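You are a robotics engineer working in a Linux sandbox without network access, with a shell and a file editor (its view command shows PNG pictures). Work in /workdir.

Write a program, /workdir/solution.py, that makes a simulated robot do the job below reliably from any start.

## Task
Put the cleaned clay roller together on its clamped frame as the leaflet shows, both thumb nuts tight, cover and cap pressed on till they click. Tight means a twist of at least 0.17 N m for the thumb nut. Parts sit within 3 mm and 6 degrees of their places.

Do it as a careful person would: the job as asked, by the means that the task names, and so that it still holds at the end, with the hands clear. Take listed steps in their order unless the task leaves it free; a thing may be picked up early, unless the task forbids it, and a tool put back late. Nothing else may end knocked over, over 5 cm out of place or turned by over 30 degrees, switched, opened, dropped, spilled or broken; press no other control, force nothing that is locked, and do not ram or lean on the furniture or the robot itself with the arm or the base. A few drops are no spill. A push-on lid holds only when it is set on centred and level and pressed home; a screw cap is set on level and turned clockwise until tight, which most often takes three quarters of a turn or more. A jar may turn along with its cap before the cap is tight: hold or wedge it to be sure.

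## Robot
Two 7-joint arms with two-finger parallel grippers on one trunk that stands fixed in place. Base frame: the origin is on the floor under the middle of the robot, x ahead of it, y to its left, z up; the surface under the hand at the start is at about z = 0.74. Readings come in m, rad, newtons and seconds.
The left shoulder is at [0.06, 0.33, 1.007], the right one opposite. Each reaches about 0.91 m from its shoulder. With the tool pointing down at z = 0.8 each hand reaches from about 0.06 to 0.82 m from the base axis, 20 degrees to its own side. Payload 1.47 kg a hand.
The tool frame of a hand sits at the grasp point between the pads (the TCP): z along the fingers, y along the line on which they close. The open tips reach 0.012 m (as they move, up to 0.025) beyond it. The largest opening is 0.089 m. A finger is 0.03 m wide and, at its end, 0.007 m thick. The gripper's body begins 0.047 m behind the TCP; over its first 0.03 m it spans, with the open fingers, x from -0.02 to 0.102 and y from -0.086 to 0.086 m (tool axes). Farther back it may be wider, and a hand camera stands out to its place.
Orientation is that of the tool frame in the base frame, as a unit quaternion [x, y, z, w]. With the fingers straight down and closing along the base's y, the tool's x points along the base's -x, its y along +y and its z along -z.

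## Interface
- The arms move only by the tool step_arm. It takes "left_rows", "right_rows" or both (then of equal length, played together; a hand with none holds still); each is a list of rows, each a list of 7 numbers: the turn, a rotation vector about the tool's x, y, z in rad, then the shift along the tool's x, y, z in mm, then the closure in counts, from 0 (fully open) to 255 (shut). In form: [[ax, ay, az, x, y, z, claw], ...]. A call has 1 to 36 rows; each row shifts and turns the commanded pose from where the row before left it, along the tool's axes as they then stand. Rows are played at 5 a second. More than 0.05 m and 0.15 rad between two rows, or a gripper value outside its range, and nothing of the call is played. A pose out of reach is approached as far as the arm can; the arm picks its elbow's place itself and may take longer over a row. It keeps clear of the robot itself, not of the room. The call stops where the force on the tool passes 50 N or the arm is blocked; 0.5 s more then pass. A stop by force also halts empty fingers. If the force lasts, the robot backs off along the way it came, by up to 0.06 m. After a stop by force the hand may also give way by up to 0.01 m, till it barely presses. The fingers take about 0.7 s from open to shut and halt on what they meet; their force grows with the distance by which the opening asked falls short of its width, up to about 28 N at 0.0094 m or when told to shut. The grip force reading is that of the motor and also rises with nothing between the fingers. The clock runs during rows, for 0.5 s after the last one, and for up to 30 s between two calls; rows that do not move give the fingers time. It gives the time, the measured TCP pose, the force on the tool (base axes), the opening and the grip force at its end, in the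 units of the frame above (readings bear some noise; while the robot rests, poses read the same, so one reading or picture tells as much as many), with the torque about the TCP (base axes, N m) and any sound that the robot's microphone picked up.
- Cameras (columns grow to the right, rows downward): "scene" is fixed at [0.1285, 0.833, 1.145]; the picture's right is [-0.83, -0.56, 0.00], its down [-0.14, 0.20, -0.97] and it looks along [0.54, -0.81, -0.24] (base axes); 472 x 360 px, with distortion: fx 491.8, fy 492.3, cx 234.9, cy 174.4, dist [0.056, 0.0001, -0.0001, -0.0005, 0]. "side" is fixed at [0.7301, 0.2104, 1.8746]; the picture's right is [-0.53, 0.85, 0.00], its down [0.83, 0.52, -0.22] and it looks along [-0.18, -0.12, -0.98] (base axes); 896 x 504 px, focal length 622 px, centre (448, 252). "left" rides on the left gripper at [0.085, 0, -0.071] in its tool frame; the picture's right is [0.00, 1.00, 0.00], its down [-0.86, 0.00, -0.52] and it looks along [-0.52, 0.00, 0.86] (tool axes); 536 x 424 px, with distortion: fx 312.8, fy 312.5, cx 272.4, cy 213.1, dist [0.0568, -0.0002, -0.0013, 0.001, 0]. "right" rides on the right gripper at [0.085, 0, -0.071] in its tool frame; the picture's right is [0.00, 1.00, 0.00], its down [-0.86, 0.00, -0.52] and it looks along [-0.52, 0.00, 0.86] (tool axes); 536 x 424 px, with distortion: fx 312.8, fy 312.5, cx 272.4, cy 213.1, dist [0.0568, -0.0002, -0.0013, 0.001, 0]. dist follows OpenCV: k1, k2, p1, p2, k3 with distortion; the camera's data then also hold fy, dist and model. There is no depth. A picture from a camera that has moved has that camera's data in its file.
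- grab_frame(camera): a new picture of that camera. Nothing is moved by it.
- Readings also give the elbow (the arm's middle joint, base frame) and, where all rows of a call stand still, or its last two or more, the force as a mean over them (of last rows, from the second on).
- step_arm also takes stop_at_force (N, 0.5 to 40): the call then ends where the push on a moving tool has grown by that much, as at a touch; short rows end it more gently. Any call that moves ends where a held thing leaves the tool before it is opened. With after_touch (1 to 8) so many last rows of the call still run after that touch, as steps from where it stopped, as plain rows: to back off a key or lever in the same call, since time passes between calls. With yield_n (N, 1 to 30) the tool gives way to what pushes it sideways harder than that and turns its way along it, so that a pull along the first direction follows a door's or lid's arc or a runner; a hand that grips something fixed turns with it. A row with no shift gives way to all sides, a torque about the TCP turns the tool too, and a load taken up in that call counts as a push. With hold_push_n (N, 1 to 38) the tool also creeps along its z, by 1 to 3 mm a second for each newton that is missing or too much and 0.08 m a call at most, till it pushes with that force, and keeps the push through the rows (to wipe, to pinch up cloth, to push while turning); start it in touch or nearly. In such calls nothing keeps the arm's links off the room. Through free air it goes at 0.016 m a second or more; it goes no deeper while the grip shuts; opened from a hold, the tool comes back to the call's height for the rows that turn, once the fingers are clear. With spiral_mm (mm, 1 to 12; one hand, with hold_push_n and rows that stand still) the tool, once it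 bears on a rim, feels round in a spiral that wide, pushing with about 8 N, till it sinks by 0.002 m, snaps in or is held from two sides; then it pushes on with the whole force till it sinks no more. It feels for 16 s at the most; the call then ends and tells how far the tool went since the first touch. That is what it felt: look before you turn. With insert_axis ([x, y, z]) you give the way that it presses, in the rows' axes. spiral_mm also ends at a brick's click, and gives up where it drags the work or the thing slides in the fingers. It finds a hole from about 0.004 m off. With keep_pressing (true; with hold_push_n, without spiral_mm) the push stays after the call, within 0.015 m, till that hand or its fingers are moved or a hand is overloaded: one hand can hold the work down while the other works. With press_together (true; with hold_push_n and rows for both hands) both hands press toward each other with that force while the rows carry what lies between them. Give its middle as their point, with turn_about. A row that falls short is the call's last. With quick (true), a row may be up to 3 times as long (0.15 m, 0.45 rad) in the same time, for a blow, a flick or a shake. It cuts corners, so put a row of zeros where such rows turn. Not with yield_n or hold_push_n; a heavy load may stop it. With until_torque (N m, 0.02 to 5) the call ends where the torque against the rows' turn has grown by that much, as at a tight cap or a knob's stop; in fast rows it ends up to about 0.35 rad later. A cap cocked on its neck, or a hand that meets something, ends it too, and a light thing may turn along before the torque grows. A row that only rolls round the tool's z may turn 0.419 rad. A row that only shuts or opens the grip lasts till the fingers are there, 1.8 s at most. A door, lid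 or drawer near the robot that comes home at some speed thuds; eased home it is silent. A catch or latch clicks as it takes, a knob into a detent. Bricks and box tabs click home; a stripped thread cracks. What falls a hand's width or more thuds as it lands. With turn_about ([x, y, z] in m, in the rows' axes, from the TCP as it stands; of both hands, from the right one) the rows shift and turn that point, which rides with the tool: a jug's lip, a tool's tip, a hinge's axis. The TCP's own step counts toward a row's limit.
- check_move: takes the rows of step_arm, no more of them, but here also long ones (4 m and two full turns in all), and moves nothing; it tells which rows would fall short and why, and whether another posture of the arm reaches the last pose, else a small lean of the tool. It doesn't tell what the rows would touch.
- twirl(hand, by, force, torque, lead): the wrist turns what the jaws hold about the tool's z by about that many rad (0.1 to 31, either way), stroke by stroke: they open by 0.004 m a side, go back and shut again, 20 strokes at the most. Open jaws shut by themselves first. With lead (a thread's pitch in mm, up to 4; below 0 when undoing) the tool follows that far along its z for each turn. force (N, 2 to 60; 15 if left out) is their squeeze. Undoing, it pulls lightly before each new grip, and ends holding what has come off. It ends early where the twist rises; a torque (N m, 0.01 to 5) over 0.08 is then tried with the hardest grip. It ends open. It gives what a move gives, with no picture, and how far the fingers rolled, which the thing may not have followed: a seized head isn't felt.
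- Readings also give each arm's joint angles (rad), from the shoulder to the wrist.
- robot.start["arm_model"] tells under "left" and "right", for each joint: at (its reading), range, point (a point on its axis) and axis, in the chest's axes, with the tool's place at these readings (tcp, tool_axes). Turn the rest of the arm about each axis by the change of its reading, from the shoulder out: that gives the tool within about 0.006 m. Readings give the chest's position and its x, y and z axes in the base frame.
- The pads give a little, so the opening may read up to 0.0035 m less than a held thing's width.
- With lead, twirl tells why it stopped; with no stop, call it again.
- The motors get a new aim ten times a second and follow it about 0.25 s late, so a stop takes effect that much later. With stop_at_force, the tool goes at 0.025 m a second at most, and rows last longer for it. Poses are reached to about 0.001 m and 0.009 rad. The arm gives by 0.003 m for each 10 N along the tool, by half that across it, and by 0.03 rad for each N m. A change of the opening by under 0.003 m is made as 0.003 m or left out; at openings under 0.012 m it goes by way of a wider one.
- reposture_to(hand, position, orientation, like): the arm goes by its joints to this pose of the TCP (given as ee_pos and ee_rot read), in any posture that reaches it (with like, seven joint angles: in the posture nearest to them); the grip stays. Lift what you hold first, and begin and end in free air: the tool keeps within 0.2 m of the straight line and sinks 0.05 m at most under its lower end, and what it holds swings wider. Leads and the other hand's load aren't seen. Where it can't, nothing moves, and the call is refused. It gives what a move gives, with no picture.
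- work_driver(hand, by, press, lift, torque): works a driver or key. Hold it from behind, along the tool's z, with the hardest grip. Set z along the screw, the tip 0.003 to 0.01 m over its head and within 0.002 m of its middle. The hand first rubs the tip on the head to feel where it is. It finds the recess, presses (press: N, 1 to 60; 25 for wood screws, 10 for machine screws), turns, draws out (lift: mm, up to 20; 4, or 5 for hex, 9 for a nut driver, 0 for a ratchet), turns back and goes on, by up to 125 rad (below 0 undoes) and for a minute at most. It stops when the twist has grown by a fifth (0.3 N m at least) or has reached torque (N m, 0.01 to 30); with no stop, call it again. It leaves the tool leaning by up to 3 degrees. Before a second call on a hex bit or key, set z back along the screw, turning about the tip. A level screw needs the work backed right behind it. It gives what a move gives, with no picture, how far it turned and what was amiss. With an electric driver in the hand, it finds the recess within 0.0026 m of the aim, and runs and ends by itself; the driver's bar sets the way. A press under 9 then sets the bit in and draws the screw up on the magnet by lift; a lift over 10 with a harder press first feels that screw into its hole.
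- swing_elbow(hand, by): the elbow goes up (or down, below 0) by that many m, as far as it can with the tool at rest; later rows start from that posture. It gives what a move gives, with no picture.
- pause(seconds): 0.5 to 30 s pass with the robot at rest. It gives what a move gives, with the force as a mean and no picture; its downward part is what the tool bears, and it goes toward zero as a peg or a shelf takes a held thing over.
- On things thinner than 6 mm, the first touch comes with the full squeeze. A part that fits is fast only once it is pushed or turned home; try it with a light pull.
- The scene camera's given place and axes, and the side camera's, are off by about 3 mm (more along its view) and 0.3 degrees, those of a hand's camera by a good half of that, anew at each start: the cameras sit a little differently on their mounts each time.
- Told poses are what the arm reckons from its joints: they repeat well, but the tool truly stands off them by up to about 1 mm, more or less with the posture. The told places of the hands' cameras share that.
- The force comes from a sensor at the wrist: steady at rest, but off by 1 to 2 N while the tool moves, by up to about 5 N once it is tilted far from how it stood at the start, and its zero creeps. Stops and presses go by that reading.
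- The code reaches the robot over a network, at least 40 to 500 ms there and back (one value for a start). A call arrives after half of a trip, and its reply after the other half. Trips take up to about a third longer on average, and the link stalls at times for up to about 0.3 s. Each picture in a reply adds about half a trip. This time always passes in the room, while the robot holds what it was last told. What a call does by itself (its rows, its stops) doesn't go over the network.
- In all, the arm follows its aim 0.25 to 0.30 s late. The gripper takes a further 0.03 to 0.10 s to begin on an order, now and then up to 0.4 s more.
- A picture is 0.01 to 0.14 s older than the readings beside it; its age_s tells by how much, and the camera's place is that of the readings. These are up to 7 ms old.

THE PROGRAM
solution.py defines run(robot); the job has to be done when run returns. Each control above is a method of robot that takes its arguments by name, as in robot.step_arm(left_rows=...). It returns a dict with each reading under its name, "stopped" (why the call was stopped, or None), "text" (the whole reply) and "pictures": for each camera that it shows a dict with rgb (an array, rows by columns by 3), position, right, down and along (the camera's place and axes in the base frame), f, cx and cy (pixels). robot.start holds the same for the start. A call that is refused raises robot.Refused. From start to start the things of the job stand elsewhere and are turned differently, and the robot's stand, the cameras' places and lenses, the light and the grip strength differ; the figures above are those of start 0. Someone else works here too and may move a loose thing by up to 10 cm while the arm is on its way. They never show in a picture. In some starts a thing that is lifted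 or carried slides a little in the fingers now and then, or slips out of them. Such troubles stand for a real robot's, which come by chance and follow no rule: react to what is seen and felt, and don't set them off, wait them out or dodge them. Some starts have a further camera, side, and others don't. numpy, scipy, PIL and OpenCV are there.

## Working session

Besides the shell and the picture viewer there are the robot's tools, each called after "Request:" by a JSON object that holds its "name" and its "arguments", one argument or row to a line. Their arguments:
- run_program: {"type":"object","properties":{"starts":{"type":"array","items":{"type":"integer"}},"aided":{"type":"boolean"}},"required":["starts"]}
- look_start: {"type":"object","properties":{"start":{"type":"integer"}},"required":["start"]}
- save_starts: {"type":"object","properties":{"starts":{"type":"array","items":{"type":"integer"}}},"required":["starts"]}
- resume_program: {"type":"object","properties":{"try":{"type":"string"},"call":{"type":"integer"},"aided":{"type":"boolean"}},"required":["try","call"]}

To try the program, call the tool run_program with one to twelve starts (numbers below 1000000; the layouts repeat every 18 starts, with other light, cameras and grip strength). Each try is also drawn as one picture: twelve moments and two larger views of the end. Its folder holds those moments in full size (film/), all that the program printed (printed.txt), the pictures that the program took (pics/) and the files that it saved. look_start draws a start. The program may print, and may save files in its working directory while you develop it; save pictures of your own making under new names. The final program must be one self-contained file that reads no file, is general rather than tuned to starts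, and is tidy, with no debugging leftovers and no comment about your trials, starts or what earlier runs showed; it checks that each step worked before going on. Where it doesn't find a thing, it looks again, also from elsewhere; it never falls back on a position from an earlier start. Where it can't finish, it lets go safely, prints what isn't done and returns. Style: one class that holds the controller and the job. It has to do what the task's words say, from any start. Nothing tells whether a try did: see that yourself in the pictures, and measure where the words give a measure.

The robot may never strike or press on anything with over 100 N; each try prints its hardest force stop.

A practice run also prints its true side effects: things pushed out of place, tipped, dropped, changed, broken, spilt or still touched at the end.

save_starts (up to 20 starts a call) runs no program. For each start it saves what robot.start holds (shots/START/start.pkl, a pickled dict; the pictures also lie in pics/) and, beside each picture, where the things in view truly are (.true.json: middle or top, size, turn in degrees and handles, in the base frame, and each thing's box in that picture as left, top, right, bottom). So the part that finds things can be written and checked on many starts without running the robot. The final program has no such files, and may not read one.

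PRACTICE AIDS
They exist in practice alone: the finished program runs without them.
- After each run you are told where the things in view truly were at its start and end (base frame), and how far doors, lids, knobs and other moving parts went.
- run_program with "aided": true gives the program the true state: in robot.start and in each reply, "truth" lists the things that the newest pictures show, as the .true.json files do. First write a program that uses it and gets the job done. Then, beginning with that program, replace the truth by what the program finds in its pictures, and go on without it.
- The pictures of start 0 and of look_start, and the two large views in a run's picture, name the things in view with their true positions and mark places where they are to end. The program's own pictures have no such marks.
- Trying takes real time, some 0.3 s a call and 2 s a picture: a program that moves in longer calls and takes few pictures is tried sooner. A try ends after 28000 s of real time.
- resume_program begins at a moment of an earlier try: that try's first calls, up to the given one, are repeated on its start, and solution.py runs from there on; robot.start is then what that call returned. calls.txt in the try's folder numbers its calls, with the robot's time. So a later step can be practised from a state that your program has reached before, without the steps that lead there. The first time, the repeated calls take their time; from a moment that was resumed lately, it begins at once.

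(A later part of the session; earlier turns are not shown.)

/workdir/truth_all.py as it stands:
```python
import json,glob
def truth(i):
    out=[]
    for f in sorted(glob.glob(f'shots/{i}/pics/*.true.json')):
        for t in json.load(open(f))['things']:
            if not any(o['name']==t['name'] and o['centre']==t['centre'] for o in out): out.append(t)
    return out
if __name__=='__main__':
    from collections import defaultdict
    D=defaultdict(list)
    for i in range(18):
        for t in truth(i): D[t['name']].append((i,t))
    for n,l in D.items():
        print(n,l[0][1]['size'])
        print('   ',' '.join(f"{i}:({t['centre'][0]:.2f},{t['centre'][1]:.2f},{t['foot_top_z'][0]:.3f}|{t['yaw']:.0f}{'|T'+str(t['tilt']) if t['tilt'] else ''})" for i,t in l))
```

View /tmp/v.png

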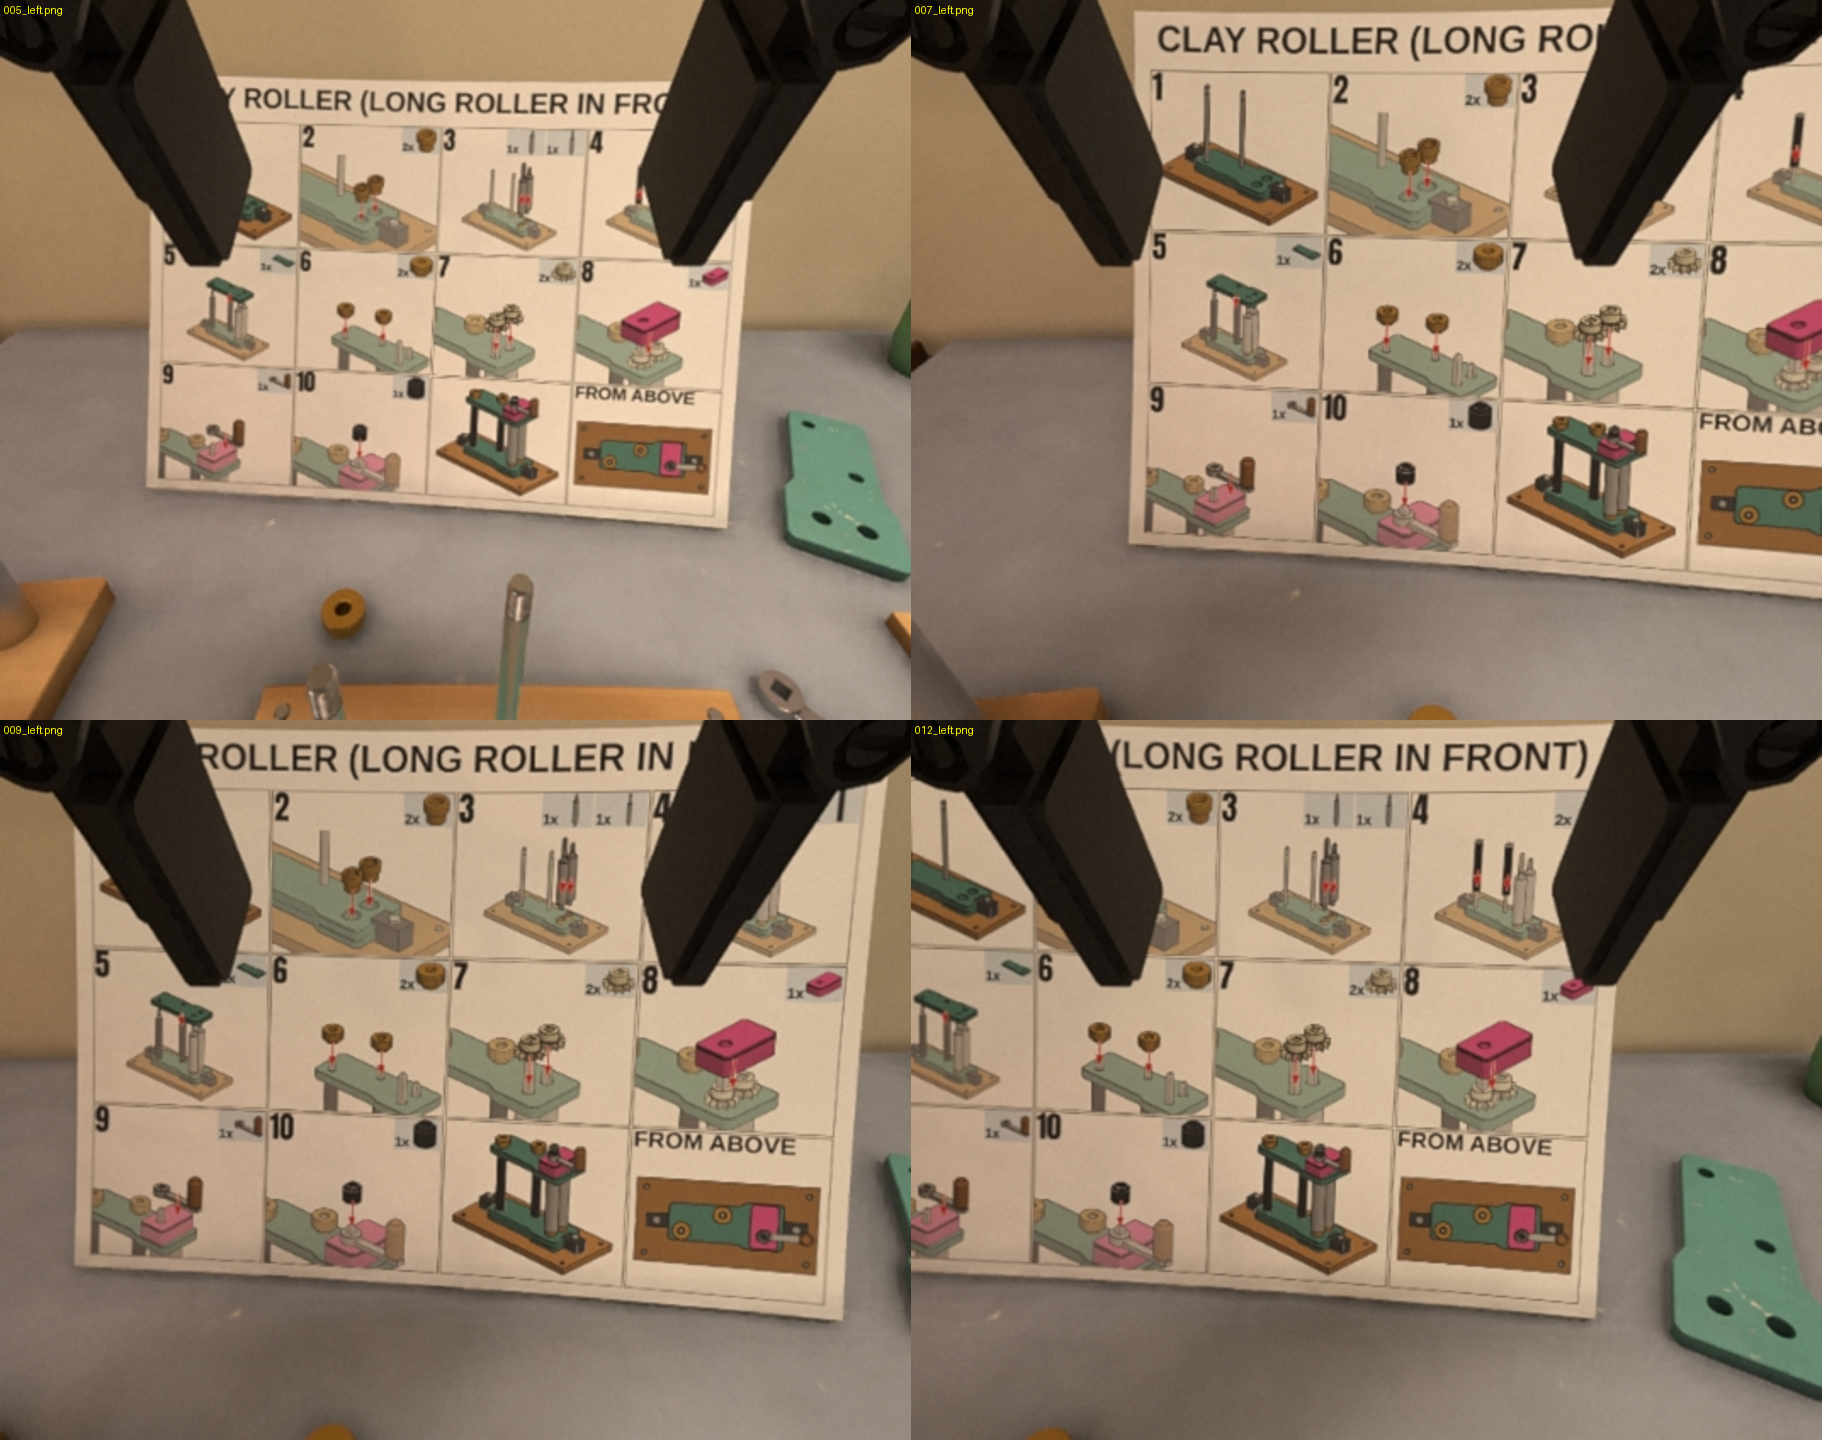

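```bash
cd /workdir; cat > base0.py <<'E'
import numpy as np, cv2, pickle
from scipy.spatial.transform import Rotation as Rot
def down(yaw=0.0,pitch=0.0):
    return Rot.from_euler('z',yaw)*Rot.from_euler('y',-pitch)*Rot.from_quat([0,1,0,0])
CAM=np.array([0.085,0,-0.071]); ALONG=np.array([-0.52,0,0.854])
class C:
    def __init__(s,robot):
        s.r=robot; s.st=dict(robot.start); s.claw={'left':0,'right':0}; s.shots=[]
    def pose(s,h): return np.array(s.st[h+'_ee_pos']),Rot.from_quat(s.st[h+'_ee_rot'])
    def rows(s,h,p,R,step=0.035,n=None):
        p0,R0=s.pose(h)
        rv=(R0.inv()*R).as_rotvec(); d=np.array(p)-p0
        n=n or int(max(1,np.ceil(np.linalg.norm(d)/step),np.ceil(np.linalg.norm(rv)/0.12)))
        rows=[]
        for k in range(n):
            Rk=R0*Rot.from_rotvec(rv*k/n)
            rows.append([*map(float,rv/n),*map(float,Rk.inv().apply(d/n)*1000),s.claw[h]])
        return rows
    def do(s,h,rows,**k):
        o=s.r.step_arm(**{h+'_rows':rows},**k); s.st.update(o); return o
    def go(s,h,p,R=None,step=0.035,**k):
        R=R if R is not None else s.pose(h)[1]
        o=s.do(h,s.rows(h,p,R,step),**k)
        print('go',h,np.round(p,4),'->',o[h+'_ee_pos'],np.round((s.pose(h)[1].inv()*R).as_rotvec(),4),o['stopped'],o['clock'],o[h+'_ft_force'],o[h+'_opening'])
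        s.extra(o)
        return o
    def extra(s,o):
        for l in o['text'].split('\n'):
            if not l.startswith(('left_','right_','chest','clock','left joints','right joints')): print('    |',l)
    def grip(s,h,c):
        s.claw[h]=c; o=s.do(h,[[0,0,0,0,0,0,c]]); print('grip',h,c,o[h+'_opening'],o[h+'_finger_force'],o[h+'_ft_force'],o['clock']); s.extra(o); return o
    def snap(s,h,tag=''):
        o=s.r.grab_frame(camera=h); p=dict(o['pictures'][h]); p['tag']=tag; p['hand']=h
        p['st']={k:v for k,v in s.st.items() if k not in('pictures','text','truth')}; p['truth']=o.get('truth')
        s.shots.append(p); print('snap',len(s.shots)-1,h,tag); return p
    def look(s,h,t,d,yaw=0,pitch=0,tag=''):
        R=down(yaw,pitch); p=np.array(t)-R.apply(CAM+ALONG*d)
        s.go(h,p,R); return s.snap(h,tag)
    def save(s): pickle.dump(s.shots,open('shots.pkl','wb'))
    def tr(s,name):
        return [t for t in s.r.start['truth'] if t['name']==name]
E
cat base0.py > solution.py; cat >> solution.py <<'E'
def run(robot):
    c=C(robot)
    print(robot.start['truth'])
    c.go('left',[0.45,0.4,1.1],down())
    h='right'
    for t,tag in (([0.441,-0.059,0.748],'gear'),([0.481,-0.219,0.748],'cap'),([0.516,-0.161,0.748],'nut'),([0.431,-0.361,0.75],'cover')):
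        c.look(h,t,0.16,0,-0.5,tag)
        c.look(h,t,0.135,0,0,tag)
        c.look(h,t,0.16,0,0.4,tag)
    t=[0.637,-0.121,0.761]
    c.look(h,t,0.16,0,-0.3,'crank'); c.look(h,t,0.16,0.8,0,'crank'); c.look(h,t,0.18,0.8,0.4,'crank')
    t=[0.806,-0.219,0.746]
    c.look(h,t,0.25,0,0,'plate'); c.look(h,t,0.2,0,0.2,'plate'); c.look(h,t,0.2,0.8,0.1,'plate')
    c.look(h,[0.66,-0.235,0.746],0.2,0,0,'rest')
    c.go(h,[0.55,-0.1,0.96],down())
    t=[0.6,-0.0,0.78]
    c.look(h,t,0.2,1.5,0,'frame'); c.look(h,t,0.14,1.5,0,'frame');c.look(h,t,0.2,1.5,-0.3,'frame')
    c.go(h,[0.45,-0.3,1.0],down())
    h='left'
    t=[0.6,0.07,0.78]
    c.go(h,[0.5,0.1,1.1],down())
    c.look(h,t,0.3,0,-0.4,'frame'); c.look(h,t,0.3,0,0,'frame'); c.look(h,[0.6,0.07,0.83],0.24,0,0.5,'frame')
    c.go(h,[0.55,0.1,1.0],down())
    c.look(h,[0.6,0.09,0.9],0.16,0,0,'rods');c.look(h,[0.6,0.09,0.9],0.16,-1.5,0,'rods')
    c.look(h,t,0.3,-1.5,0,'frame')
    c.go(h,[0.55,0.3,1.05],down())
    t=[0.65,0.37,0.83]
    c.look(h,t,0.28,0,0,'board'); c.look(h,t,0.26,0,0.5,'board'); c.look(h,[0.68,0.34,0.89],0.16,0,0.3,'board'); c.look(h,[0.68,0.34,0.89],0.16,0,-0.3,'board')
    c.save()
E
```

```text
(no output)
```

Request:
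{"name": "run_program", "arguments": {
  "starts": [0],
  "aided": true
}}

```text
start 0: the program ran to its end; ended at 93 s after 70 calls; force stops 0; side effects: none; picture: runs/003_start0/film.png
truly, at the start (base frame, m): roller bush middle [0.552, 0.102, 0.76], turned -6.0 degrees; long roller middle [0.681, 0.303, 0.83], turned -87.0 degrees; roller gear middle [0.441, -0.059, 0.748], turned 142.0 degrees; roller bush middle [0.591, 0.176, 0.748], turned -121.0 degrees; short roller middle [0.677, 0.37, 0.818], turned -87.0 degrees; roller gear middle [0.376, 0.053, 0.748], turned 137.0 degrees; spacer tube middle [0.673, 0.437, 0.815], turned -87.0 degrees; spacer tube middle [0.573, 0.431, 0.815], turned -87.0 degrees; roller side plate middle [0.806, -0.219, 0.746], turned 154.0 degrees; roller hand crank middle [0.637, -0.121, 0.761], turned -136.0 degrees; thumb nut middle [0.516, -0.161, 0.748], turned -40.0 degrees; thumb nut middle [0.693, 0.131, 0.748], turned 160.0 degrees; gear cover middle [0.431, -0.361, 0.75], turned -80.0 degrees; shaft cap middle [0.481, -0.219, 0.748], turned -44.0 degrees; roller parts board middle [0.627, 0.365, 0.76], turned -87.0 degrees
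truly, at the end (base frame, m): roller bush middle [0.552, 0.102, 0.76], turned -6.0 degrees; long roller middle [0.681, 0.303, 0.83], turned -87.0 degrees; roller gear middle [0.441, -0.059, 0.748], turned 142.0 degrees; roller bush middle [0.591, 0.176, 0.748], turned -121.0 degrees; short roller middle [0.677, 0.37, 0.818], turned -87.0 degrees; roller gear middle [0.376, 0.053, 0.748], turned 137.0 degrees; spacer tube middle [0.673, 0.437, 0.815], turned -87.0 degrees; spacer tube middle [0.573, 0.431, 0.815], turned -87.0 degrees; roller side plate middle [0.806, -0.219, 0.746], turned 154.0 degrees; roller hand crank middle [0.637, -0.121, 0.761], turned -136.0 degrees; thumb nut middle [0.516, -0.161, 0.748], turned -40.0 degrees; thumb nut middle [0.693, 0.131, 0.748], turned 160.0 degrees; gear cover middle [0.496, -0.425, 0.75], turned -71.0 degrees; shaft cap middle [0.481, -0.219, 0.748], turned -44.0 degrees; roller parts board middle [0.627, 0.365, 0.76], turned -87.0 degrees; cheek rest middle [0.66, -0.235, 0.746], turned -90.0 degrees
e arm can: row 1 (row 1: joint 3, 7 at its end (1 is at the shoulder); short by 0.009 m and 0.105 rad)
snap 21 right frame
go right [ 0.45 -0.3   1.  ] -> [0.4493, -0.3, 1.0001] [-0.004  0.002 -0.002] None 59.2 [0.5, -0.2, 0.0] 0.0888
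go left [0.5 0.1 1.1] -> [0.4998, 0.1, 1.0999] [0.002 0.    0.   ] None 62.0 [0.3, 0.3, -0.2] 0.0888
go left [0.6067 0.07   0.9782] -> [0.5826, 0.0763, 1.0061] [0.     0.0907 0.    ] None 64.5 [0.0, 0.0, 0.2] 0.0888
    | left hand out of reach, approached as far as the arm can: row 4 (row 4: joint 1 at its end (1 is at the shoulder); short by 0.004 m and 0.017 rad)
snap 22 left frame
go left [0.529  0.07   0.9652] -> [0.5292, 0.0702, 0.9646] [ 0.    -0.004 -0.004] None 67.3 [0.2, 0.1, 0.1] 0.0888
snap 23 left frame
go left [0.5008 0.07   0.9285] -> [0.5009, 0.0696, 0.9283] [0.     0.003  0.0082] None 69.7 [-0.3, 0.6, 0.2] 0.0888
snap 24 left frame
go left [0.55 0.1  1.  ] -> [0.5502, 0.0996, 0.9997] [ 0.006 -0.002 -0.004] None 72.2 [0.1, 0.2, 0.0] 0.0888
go left [0.6018 0.09   0.9656] -> [0.6018, 0.0897, 0.9669] [-0.002  0.002  0.004] None 74.3 [0.0, 0.1, 0.0] 0.0888
snap 25 left rods
go left [0.6001 0.0882 0.9656] -> [0.6009, 0.0889, 0.9657] [-0.0017  0.0071  0.5128] None 77.5 [-0.1, 0.1, 0.0] 0.0888
    | left hand out of reach, approached as far as the arm can: row 9 (row 9: joint 7 at its end (1 is at the shoulder); short by 0.0 m and 0.052 rad)
snap 26 left rods
go left [0.595  0.1408 0.9652] -> [0.6007, 0.0892, 0.9664] [-2.000e-04  5.700e-03  5.146e-01] None 79.1 [-0.2, 0.0, 0.1] 0.0888
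    | left hand out of reach, approached as far as the arm can: row 1 (row 1: joint 7 at its end (1 is at the shoulder); short by 0.01 m and 0.105 rad)
snap 27 left frame
go left [0.55 0.3  1.05] -> [0.5485, 0.2995, 1.0503] [0.008 0.    0.002] None 82.3 [-0.1, 0.1, 0.1] 0.0888
go left [0.5894 0.37   0.9981] -> [0.5898, 0.37, 0.9971] [-0.004 -0.006 -0.002] None 83.8 [0.0, -0.2, 0.2] 0.0888
snap 28 left board
go left [0.5335 0.37   0.9385] -> [0.535, 0.3694, 0.9387] [0.0005 0.0035 0.0019] None 86.9 [-0.3, 0.2, 0.4] 0.0888
snap 29 left board
go left [0.6623 0.34   0.9532] -> [0.6619, 0.3394, 0.9529] [-0.0017 -0.0009  0.0023] None 89.2 [-0.1, 0.1, 0.1] 0.0888
snap 30 left board
go left [0.7011 0.34   0.9522] -> [0.6948, 0.3403, 0.9527] [0.     0.0937 0.    ] None 91.9 [0.1, 0.1, -0.2] 0.0888
    | left hand out of reach, approached as far as the arm can: row 5 (row 5: the arm is stretched; short by 0.006 m and 0.087 rad)
snap 31 left board
```

Request:
{"name": "save_starts", "arguments": {
  "starts": [18,25,36,43,1000,123457]
}}

```text
shots/18: start.pkl, pics/000_scene.true.json, pics/000_right.true.json, pics/000_left.true.json, pics/000_side.true.json
shots/25: start.pkl, pics/000_scene.true.json, pics/000_right.true.json, pics/000_left.true.json, pics/000_side.true.json
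shots/36: start.pkl, pics/000_scene.true.json, pics/000_right.true.json, pics/000_left.true.json, pics/000_side.true.json
shots/43: start.pkl, pics/000_scene.true.json, pics/000_right.true.json, pics/000_left.true.json, pics/000_side.true.json
shots/1000: start.pkl, pics/000_scene.true.json, pics/000_right.true.json, pics/000_left.true.json, pics/000_side.true.json
shots/123457: start.pkl, pics/000_scene.true.json, pics/000_right.true.json, pics/000_left.true.json, pics/000_side.true.json
```

```bash
cd /workdir; ls runs/003_start0; grep -v "^snap" runs/003_start0/printed.txt | cut -c1-220 | sed -n 2,45p; python3 -c "
from truth_all import truth
for i in (0,18,36,7,25,43,10,1000,13,123457):
    print(i,[(t['name'][-6:],t['centre'][:2],t['yaw'],t['tilt']) for t in sorted(truth(i),key=lambda t:t['name']) if t['name'] in('roller bush','gear cover','long roller')])
"
cat > shots.py <<'E'
import pickle,sys,numpy as np
from PIL import Image, ImageDraw
def mont(S,idx,out='/tmp/v.png',scale=2,cols=3,crop=None,rot=False):
    ims=[]
    for i in idx:
        im=Image.fromarray(S[i]['rgb'])
        if crop: im=im.crop(crop)
        if rot: im=im.rotate(180)
        im=im.resize((int(im.width*scale),int(im.height*scale)),Image.BICUBIC)
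        ImageDraw.Draw(im).text((4,4),f"{i} {S[i].get('tag','')}",fill=(255,255,0)); ims.append(im)
    w=max(i.width for i in ims);h=max(i.height for i in ims); cols=min(cols,len(ims))
    M=Image.new('RGB',(w*cols,h*((len(ims)+cols-1)//cols)))
    for k,im in enumerate(ims): M.paste(im,((k%cols)*w,(k//cols)*h))
    M.save(out)
def load(p): return pickle.load(open(p,'rb'))
E
python3 -c "
from shots import *
S=load('runs/003_start0/shots.pkl')
mont(S,range(9),'/tmp/a.png',4,3,(212,160,332,270),rot=True)
mont(S,range(9,15),'/tmp/b.png',2.2,3,(142,100,402,330),rot=True)
"
```

```text
calls.txt
film
film.png
pics
printed.txt
shots.pkl
solution.py
go left [0.45 0.4  1.1 ] -> [0.4509, 0.3998, 1.1002] [-0.002  0.    -0.002] None 1.8 [0.0, -0.3, 0.0] 0.0888
go right [ 0.474  -0.059   0.8047] -> [0.4741, -0.059, 0.8046] [-0.0019  0.0008 -0.0005] None 4.9 [0.7, 0.0, 1.4] 0.0888
go right [ 0.4558 -0.059   0.7923] -> [0.4566, -0.0593, 0.7924] [ 0.002 -0.004 -0.004] None 7.3 [0.5, 0.1, 0.1] 0.0888
go right [ 0.4171 -0.059   0.8092] -> [0.4165, -0.0587, 0.8092] [-0.0039  0.007   0.0008] None 9.4 [-0.2, -0.1, -1.3] 0.0888
go right [ 0.514  -0.219   0.8047] -> [0.5146, -0.2184, 0.8044] [-0.     -0.0055  0.0082] None 12.6 [0.4, -0.3, 0.7] 0.0888
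go right [ 0.4958 -0.219   0.7923] -> [0.4962, -0.2186, 0.7921] [ 0.002  0.002 -0.004] None 15.0 [0.1, 0.0, -0.2] 0.0888
go right [ 0.4571 -0.219   0.8092] -> [0.4565, -0.2191, 0.8093] [-0.0028  0.0046 -0.0035] None 17.2 [0.1, -0.6, -1.2] 0.0888
go right [ 0.549  -0.161   0.8047] -> [0.5491, -0.1601, 0.8038] [-0.0025 -0.0055  0.0097] None 20.4 [0.7, -0.2, 1.2] 0.0888
go right [ 0.5308 -0.161   0.7923] -> [0.5314, -0.1618, 0.7925] [-0.008 -0.002 -0.004] None 22.9 [0.4, -0.1, -0.1] 0.0888
go right [ 0.4921 -0.161   0.8092] -> [0.4909, -0.16, 0.8086] [ 0.0039  0.0026 -0.0008] None 25.3 [-0.2, -0.5, -1.4] 0.0888
go right [ 0.464  -0.361   0.8067] -> [0.4634, -0.3616, 0.807] [-0.0019 -0.0011 -0.0005] None 28.4 [0.6, -0.3, 1.2] 0.0888
go right [ 0.4458 -0.361   0.7943] -> [0.4464, -0.3613, 0.7941] [ 0.     0.004 -0.002] None 30.9 [-0.1, -0.5, -0.1] 0.0888
go right [ 0.4071 -0.361   0.8112] -> [0.407, -0.3606, 0.812] [0.0024 0.0007 0.0016] None 33.2 [-0.3, -0.2, -1.5] 0.0888
go right [ 0.6581 -0.121   0.8232] -> [0.6585, -0.1215, 0.8217] [-0.0014 -0.0033 -0.0043] None 37.0 [0.6, 0.3, 0.8] 0.0888
go right [ 0.6383 -0.1197  0.8266] -> [0.6541, -0.1198, 0.8235] [ 0.0839 -0.2141 -0.5979] None 39.0 [0.4, -0.1, 0.1] 0.0888
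    | right hand out of reach, approached as far as the arm can: row 3 (row 3: joint 3, 7 at its end (1 is at the shoulder); short by 0.002 m and 0.105 rad)
go right [ 0.609  -0.1498  0.8338] -> [0.6525, -0.1196, 0.8233] [-0.0455 -0.5921 -0.6093] None 40.5 [0.3, -0.2, 0.5] 0.0888
    | right hand out of reach, approached as far as the arm can: row 1 (row 1: joint 3, 7 at its end (1 is at the shoulder); short by 0.006 m and 0.105 rad)
go right [ 0.761  -0.219   0.8885] -> [0.762, -0.2191, 0.8881] [ 0.004 -0.006  0.006] None 43.0 [0.0, 0.0, -0.1] 0.0888
go right [ 0.7676 -0.219   0.84  ] -> [0.7673, -0.2193, 0.8401] [ 0.0016  0.0003 -0.0042] None 45.1 [0.0, -0.4, -0.8] 0.0888
go right [ 0.7859 -0.2397  0.8434] -> [0.7687, -0.2199, 0.8408] [-0.1202  0.0917 -0.7312] None 46.6 [-0.2, -0.6, -0.4] 0.0888
    | right hand out of reach, approached as far as the arm can: row 1 (row 1: joint 3, 7 at its end (1 is at the shoulder); short by 0.002 m and 0.052 rad)
go right [ 0.641  -0.235   0.8458] -> [0.6408, -0.2352, 0.8457] [ 0.002 -0.002  0.002] None 48.8 [0.1, -0.1, -0.3] 0.0888
go right [ 0.55 -0.1   0.96] -> [0.5509, -0.0998, 0.9606] [ 0.    -0.004  0.002] None 51.4 [0.3, -0.4, 0.3] 0.0888
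go right [ 0.5987 -0.019   0.8798] -> [0.5629, -0.0788, 0.9405] [-0.0061 -0.0028 -1.1299] None 53.0 [-0.1, -0.1, -0.1] 0.0888
    | right hand out of reach, approached as far as the arm can: row 4 (row 4: joint 3, 7 at its end (1 is at the shoulder); short by 0.007 m and 0.087 rad)
go right [0.6009 0.0122 0.8286] -> [0.5628, -0.0769, 0.9389] [-0.0061 -0.0028 -1.1236] None 54.6 [-0.1, -0.5, 0.3] 0.0888
    | right hand out of reach, approached as far as the arm can: row 1 (row 1: joint 3, 7 at its end (1 is at the shoulder); short by 0.013 m and 0.105 rad)
go right [0.6008 0.0113 0.881 ] -> [0.5628, -0.074, 0.9381] [ 0.1546  0.2538 -1.1062] None 56.2 [0.3, -0.4, 0.0] 0.0888
    | right hand out of reach, approached as far as the arm can: row 1 (row 1: joint 3, 7 at its end (1 is at the shoulder); short by 0.009 m and 0.105 rad)
go right [ 0.45 -0.3   1.  ] -> [0.4493, -0.3, 1.0001] [-0.004  0.002 -0.002] None 59.2 [0.5, -0.2, 0.0] 0.0888
go left [0.5 0.1 1.1] -> [0.4998, 0.1, 1.0999] [0.002 0.    0.   ] None 62.0 [0.3, 0.3, -0.2] 0.0888
go left [0.6067 0.07   0.9782] -> [0.5826, 0.0763, 1.0061] [0.     0.0907 0.    ] None 64.5 [0.0, 0.0, 0.2] 0.0888
    | left hand out of reach, approached as far as the arm can: row 4 (row 4: joint 1 at its end (1 is at the shoulder); short by 0.004 m and 0.017 rad)
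go left [0.529  0.07   0.9652] -> [0.5292, 0.0702, 0.9646] [ 0.    -0.004 -0.004] None 67.3 [0.2, 0.1, 0.1] 0.0888
go left [0.5008 0.07   0.9285] -> [0.5009, 0.0696, 0.9283] [0.     0.003  0.0082] None 69.7 [-0.3, 0.6, 0.2] 0.0888
go left [0.55 0.1  1.  ] -> [0.5502, 0.0996, 0.9997] [ 0.006 -0.002 -0.004] None 72.2 [0.1, 0.2, 0.0] 0.0888
go left [0.6018 0.09   0.9656] -> [0.6018, 0.0897, 0.9669] [-0.002  0.002  0.004] None 74.3 [0.0, 0.1, 0.0] 0.0888
go left [0.6001 0.0882 0.9656] -> [0.6009, 0.0889, 0.9657] [-0.0017  0.0071  0.5128] None 77.5 [-0.1, 0.1, 0.0] 0.0888
    | left hand out of reach, approached as far as the arm can: row 9 (row 9: joint 7 at its end (1 is at the shoulder); short by 0.0 m and 0.052 rad)
go left [0.595  0.1408 0.9652] -> [0.6007, 0.0892, 0.9664] [-2.000e-04  5.700e-03  5.146e-01] None 79.1 [-0.2, 0.0, 0.1] 0.0888
    | left hand out of reach, approached as far as the arm can: row 1 (row 1: joint 7 at its end (1 is at the shoulder); short by 0.01 m and 0.105 rad)
go left [0.55 0.3  1.05] -> [0.5485, 0.2995, 1.0503] [0.008 0.    0.002] None 82.3 [-0.1, 0.1, 0.1] 0.0888
go left [0.5894 0.37   0.9981] -> [0.5898, 0.37, 0.9971] [-0.004 -0.006 -0.002] None 83.8 [0.0, -0.2, 0.2] 0.0888
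0 [(' cover', [0.431, -0.361], -80.0, 0), ('roller', [0.681, 0.303], -87.0, 0), ('r bush', [0.552, 0.102], -6.0, 0), ('r bush', [0.591, 0.176], -121.0, 0)]
18 [(' cover', [0.431, -0.361], -80.0, 0), ('roller', [0.681, 0.303], -87.0, 0), ('r bush', [0.552, 0.102], -6.0, 0), ('r bush', [0.591, 0.176], -121.0, 0)]
36 [(' cover', [0.431, -0.36], -80.0, 0), ('roller', [0.681, 0.304], -87.0, 0), ('r bush', [0.552, 0.102], -6.0, 0), ('r bush', [0.591, 0.176], -121.0, 0)]
7 [(' cover', [0.401, -0.432], -88.0, 0), ('roller', [0.508, 0.167], -65.0, 0), ('r bush', [0.557, 0.101], 157.0, 180), ('r bush', [0.28, 0.129], 1.0, 0)]
25 [(' cover', [0.401, -0.432], -88.0, 0), ('roller', [0.508, 0.167], -65.0, 0), ('r bush', [0.557, 0.101], 157.0, 180), ('r bush', [0.28, 0.129], 1.0, 0)]
43 [(' cover', [0.401, -0.432], -88.0, 0), ('roller', [0.508, 0.167], -65.0, 0), ('r bush', [0.557, 0.101], 157.0, 180), ('r bush', [0.28, 0.129], 1.0, 0)]
10 [(' cover', [0.521, -0.049], 21.0, 0), ('roller', [0.696, 0.217], -94.0, 0), ('r bush', [0.432, 0.167], -138.0, 0), ('r bush', [0.745, 0.445], -110.0, 0)]
1000 [(' cover', [0.521, -0.048], 21.0, 0), ('roller', [0.696, 0.217], -94.0, 0), ('r bush', [0.432, 0.167], -137.0, 0), ('r bush', [0.745, 0.445], -110.0, 0)]
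13 [(' cover', [0.716, 0.149], 10.0, 0), ('roller', [0.65, 0.386], -64.0, 0), ('r bush', [0.429, 0.359], 116.0, 0), ('r bush', [0.385, 0.379], 162.0, 0)]
123457 [(' cover', [0.716, 0.149], 10.0, 0), ('roller', [0.65, 0.386], -64.0, 0), ('r bush', [0.429, 0.359], 116.0, 0), ('r bush', [0.385, 0.379], 162.0, 0)]
```

View /tmp/a.png

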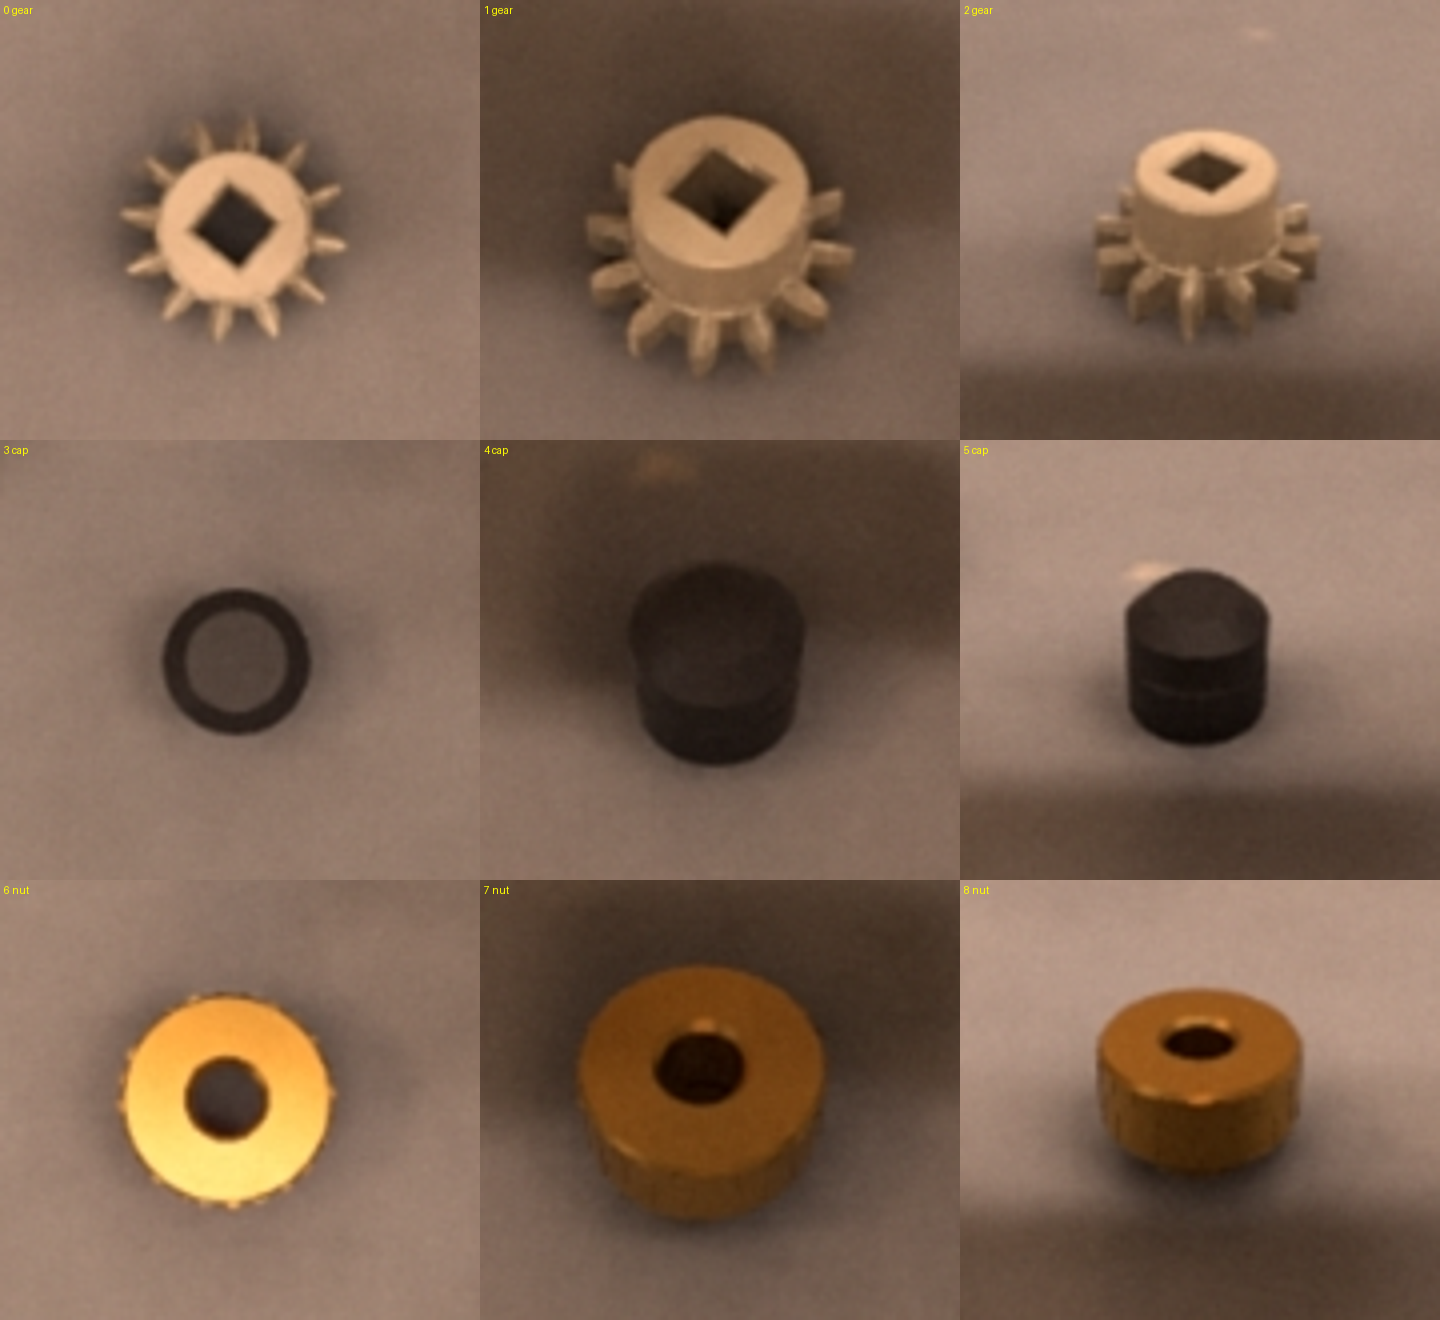

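View /tmp/b.png

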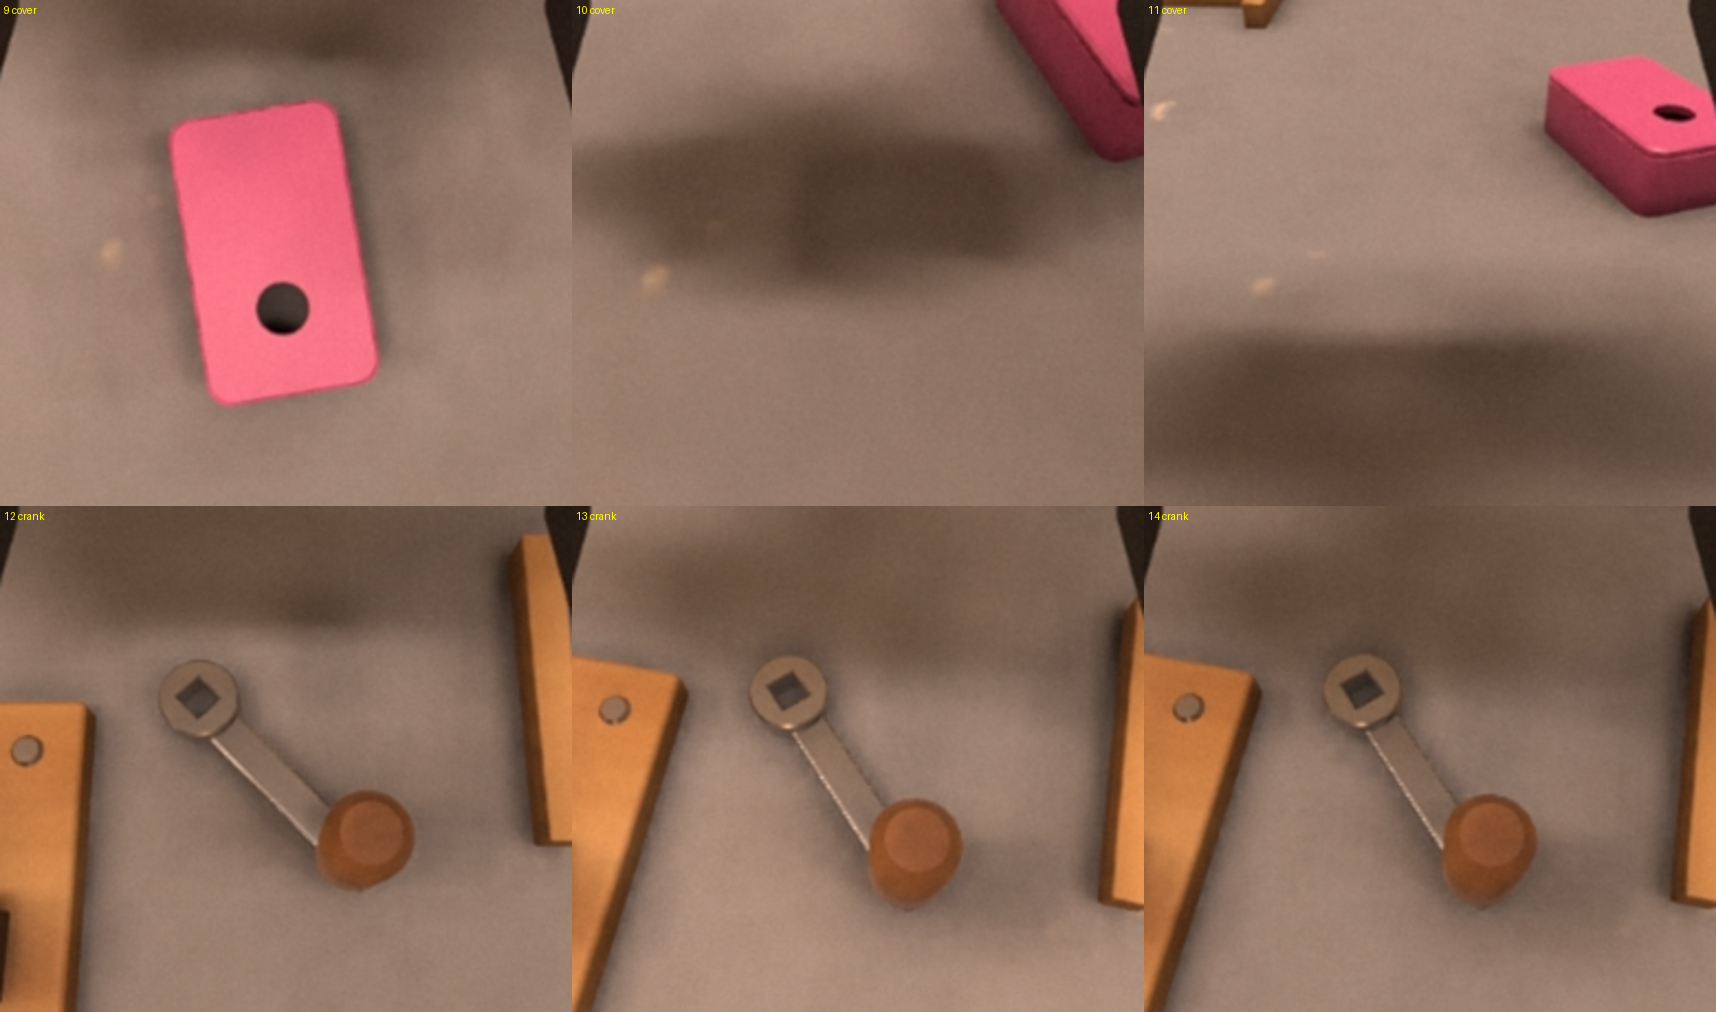

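```bash
cd /workdir; python3 -c "
from shots import *
S=load('runs/003_start0/shots.pkl')
mont(S,[15,16,18,19,22,23],'/tmp/a.png',1.25,3,rot=True)
mont(S,[24,25,26,28,29,30],'/tmp/b.png',1.25,3,rot=True)
"
```

```text
(no output)
```

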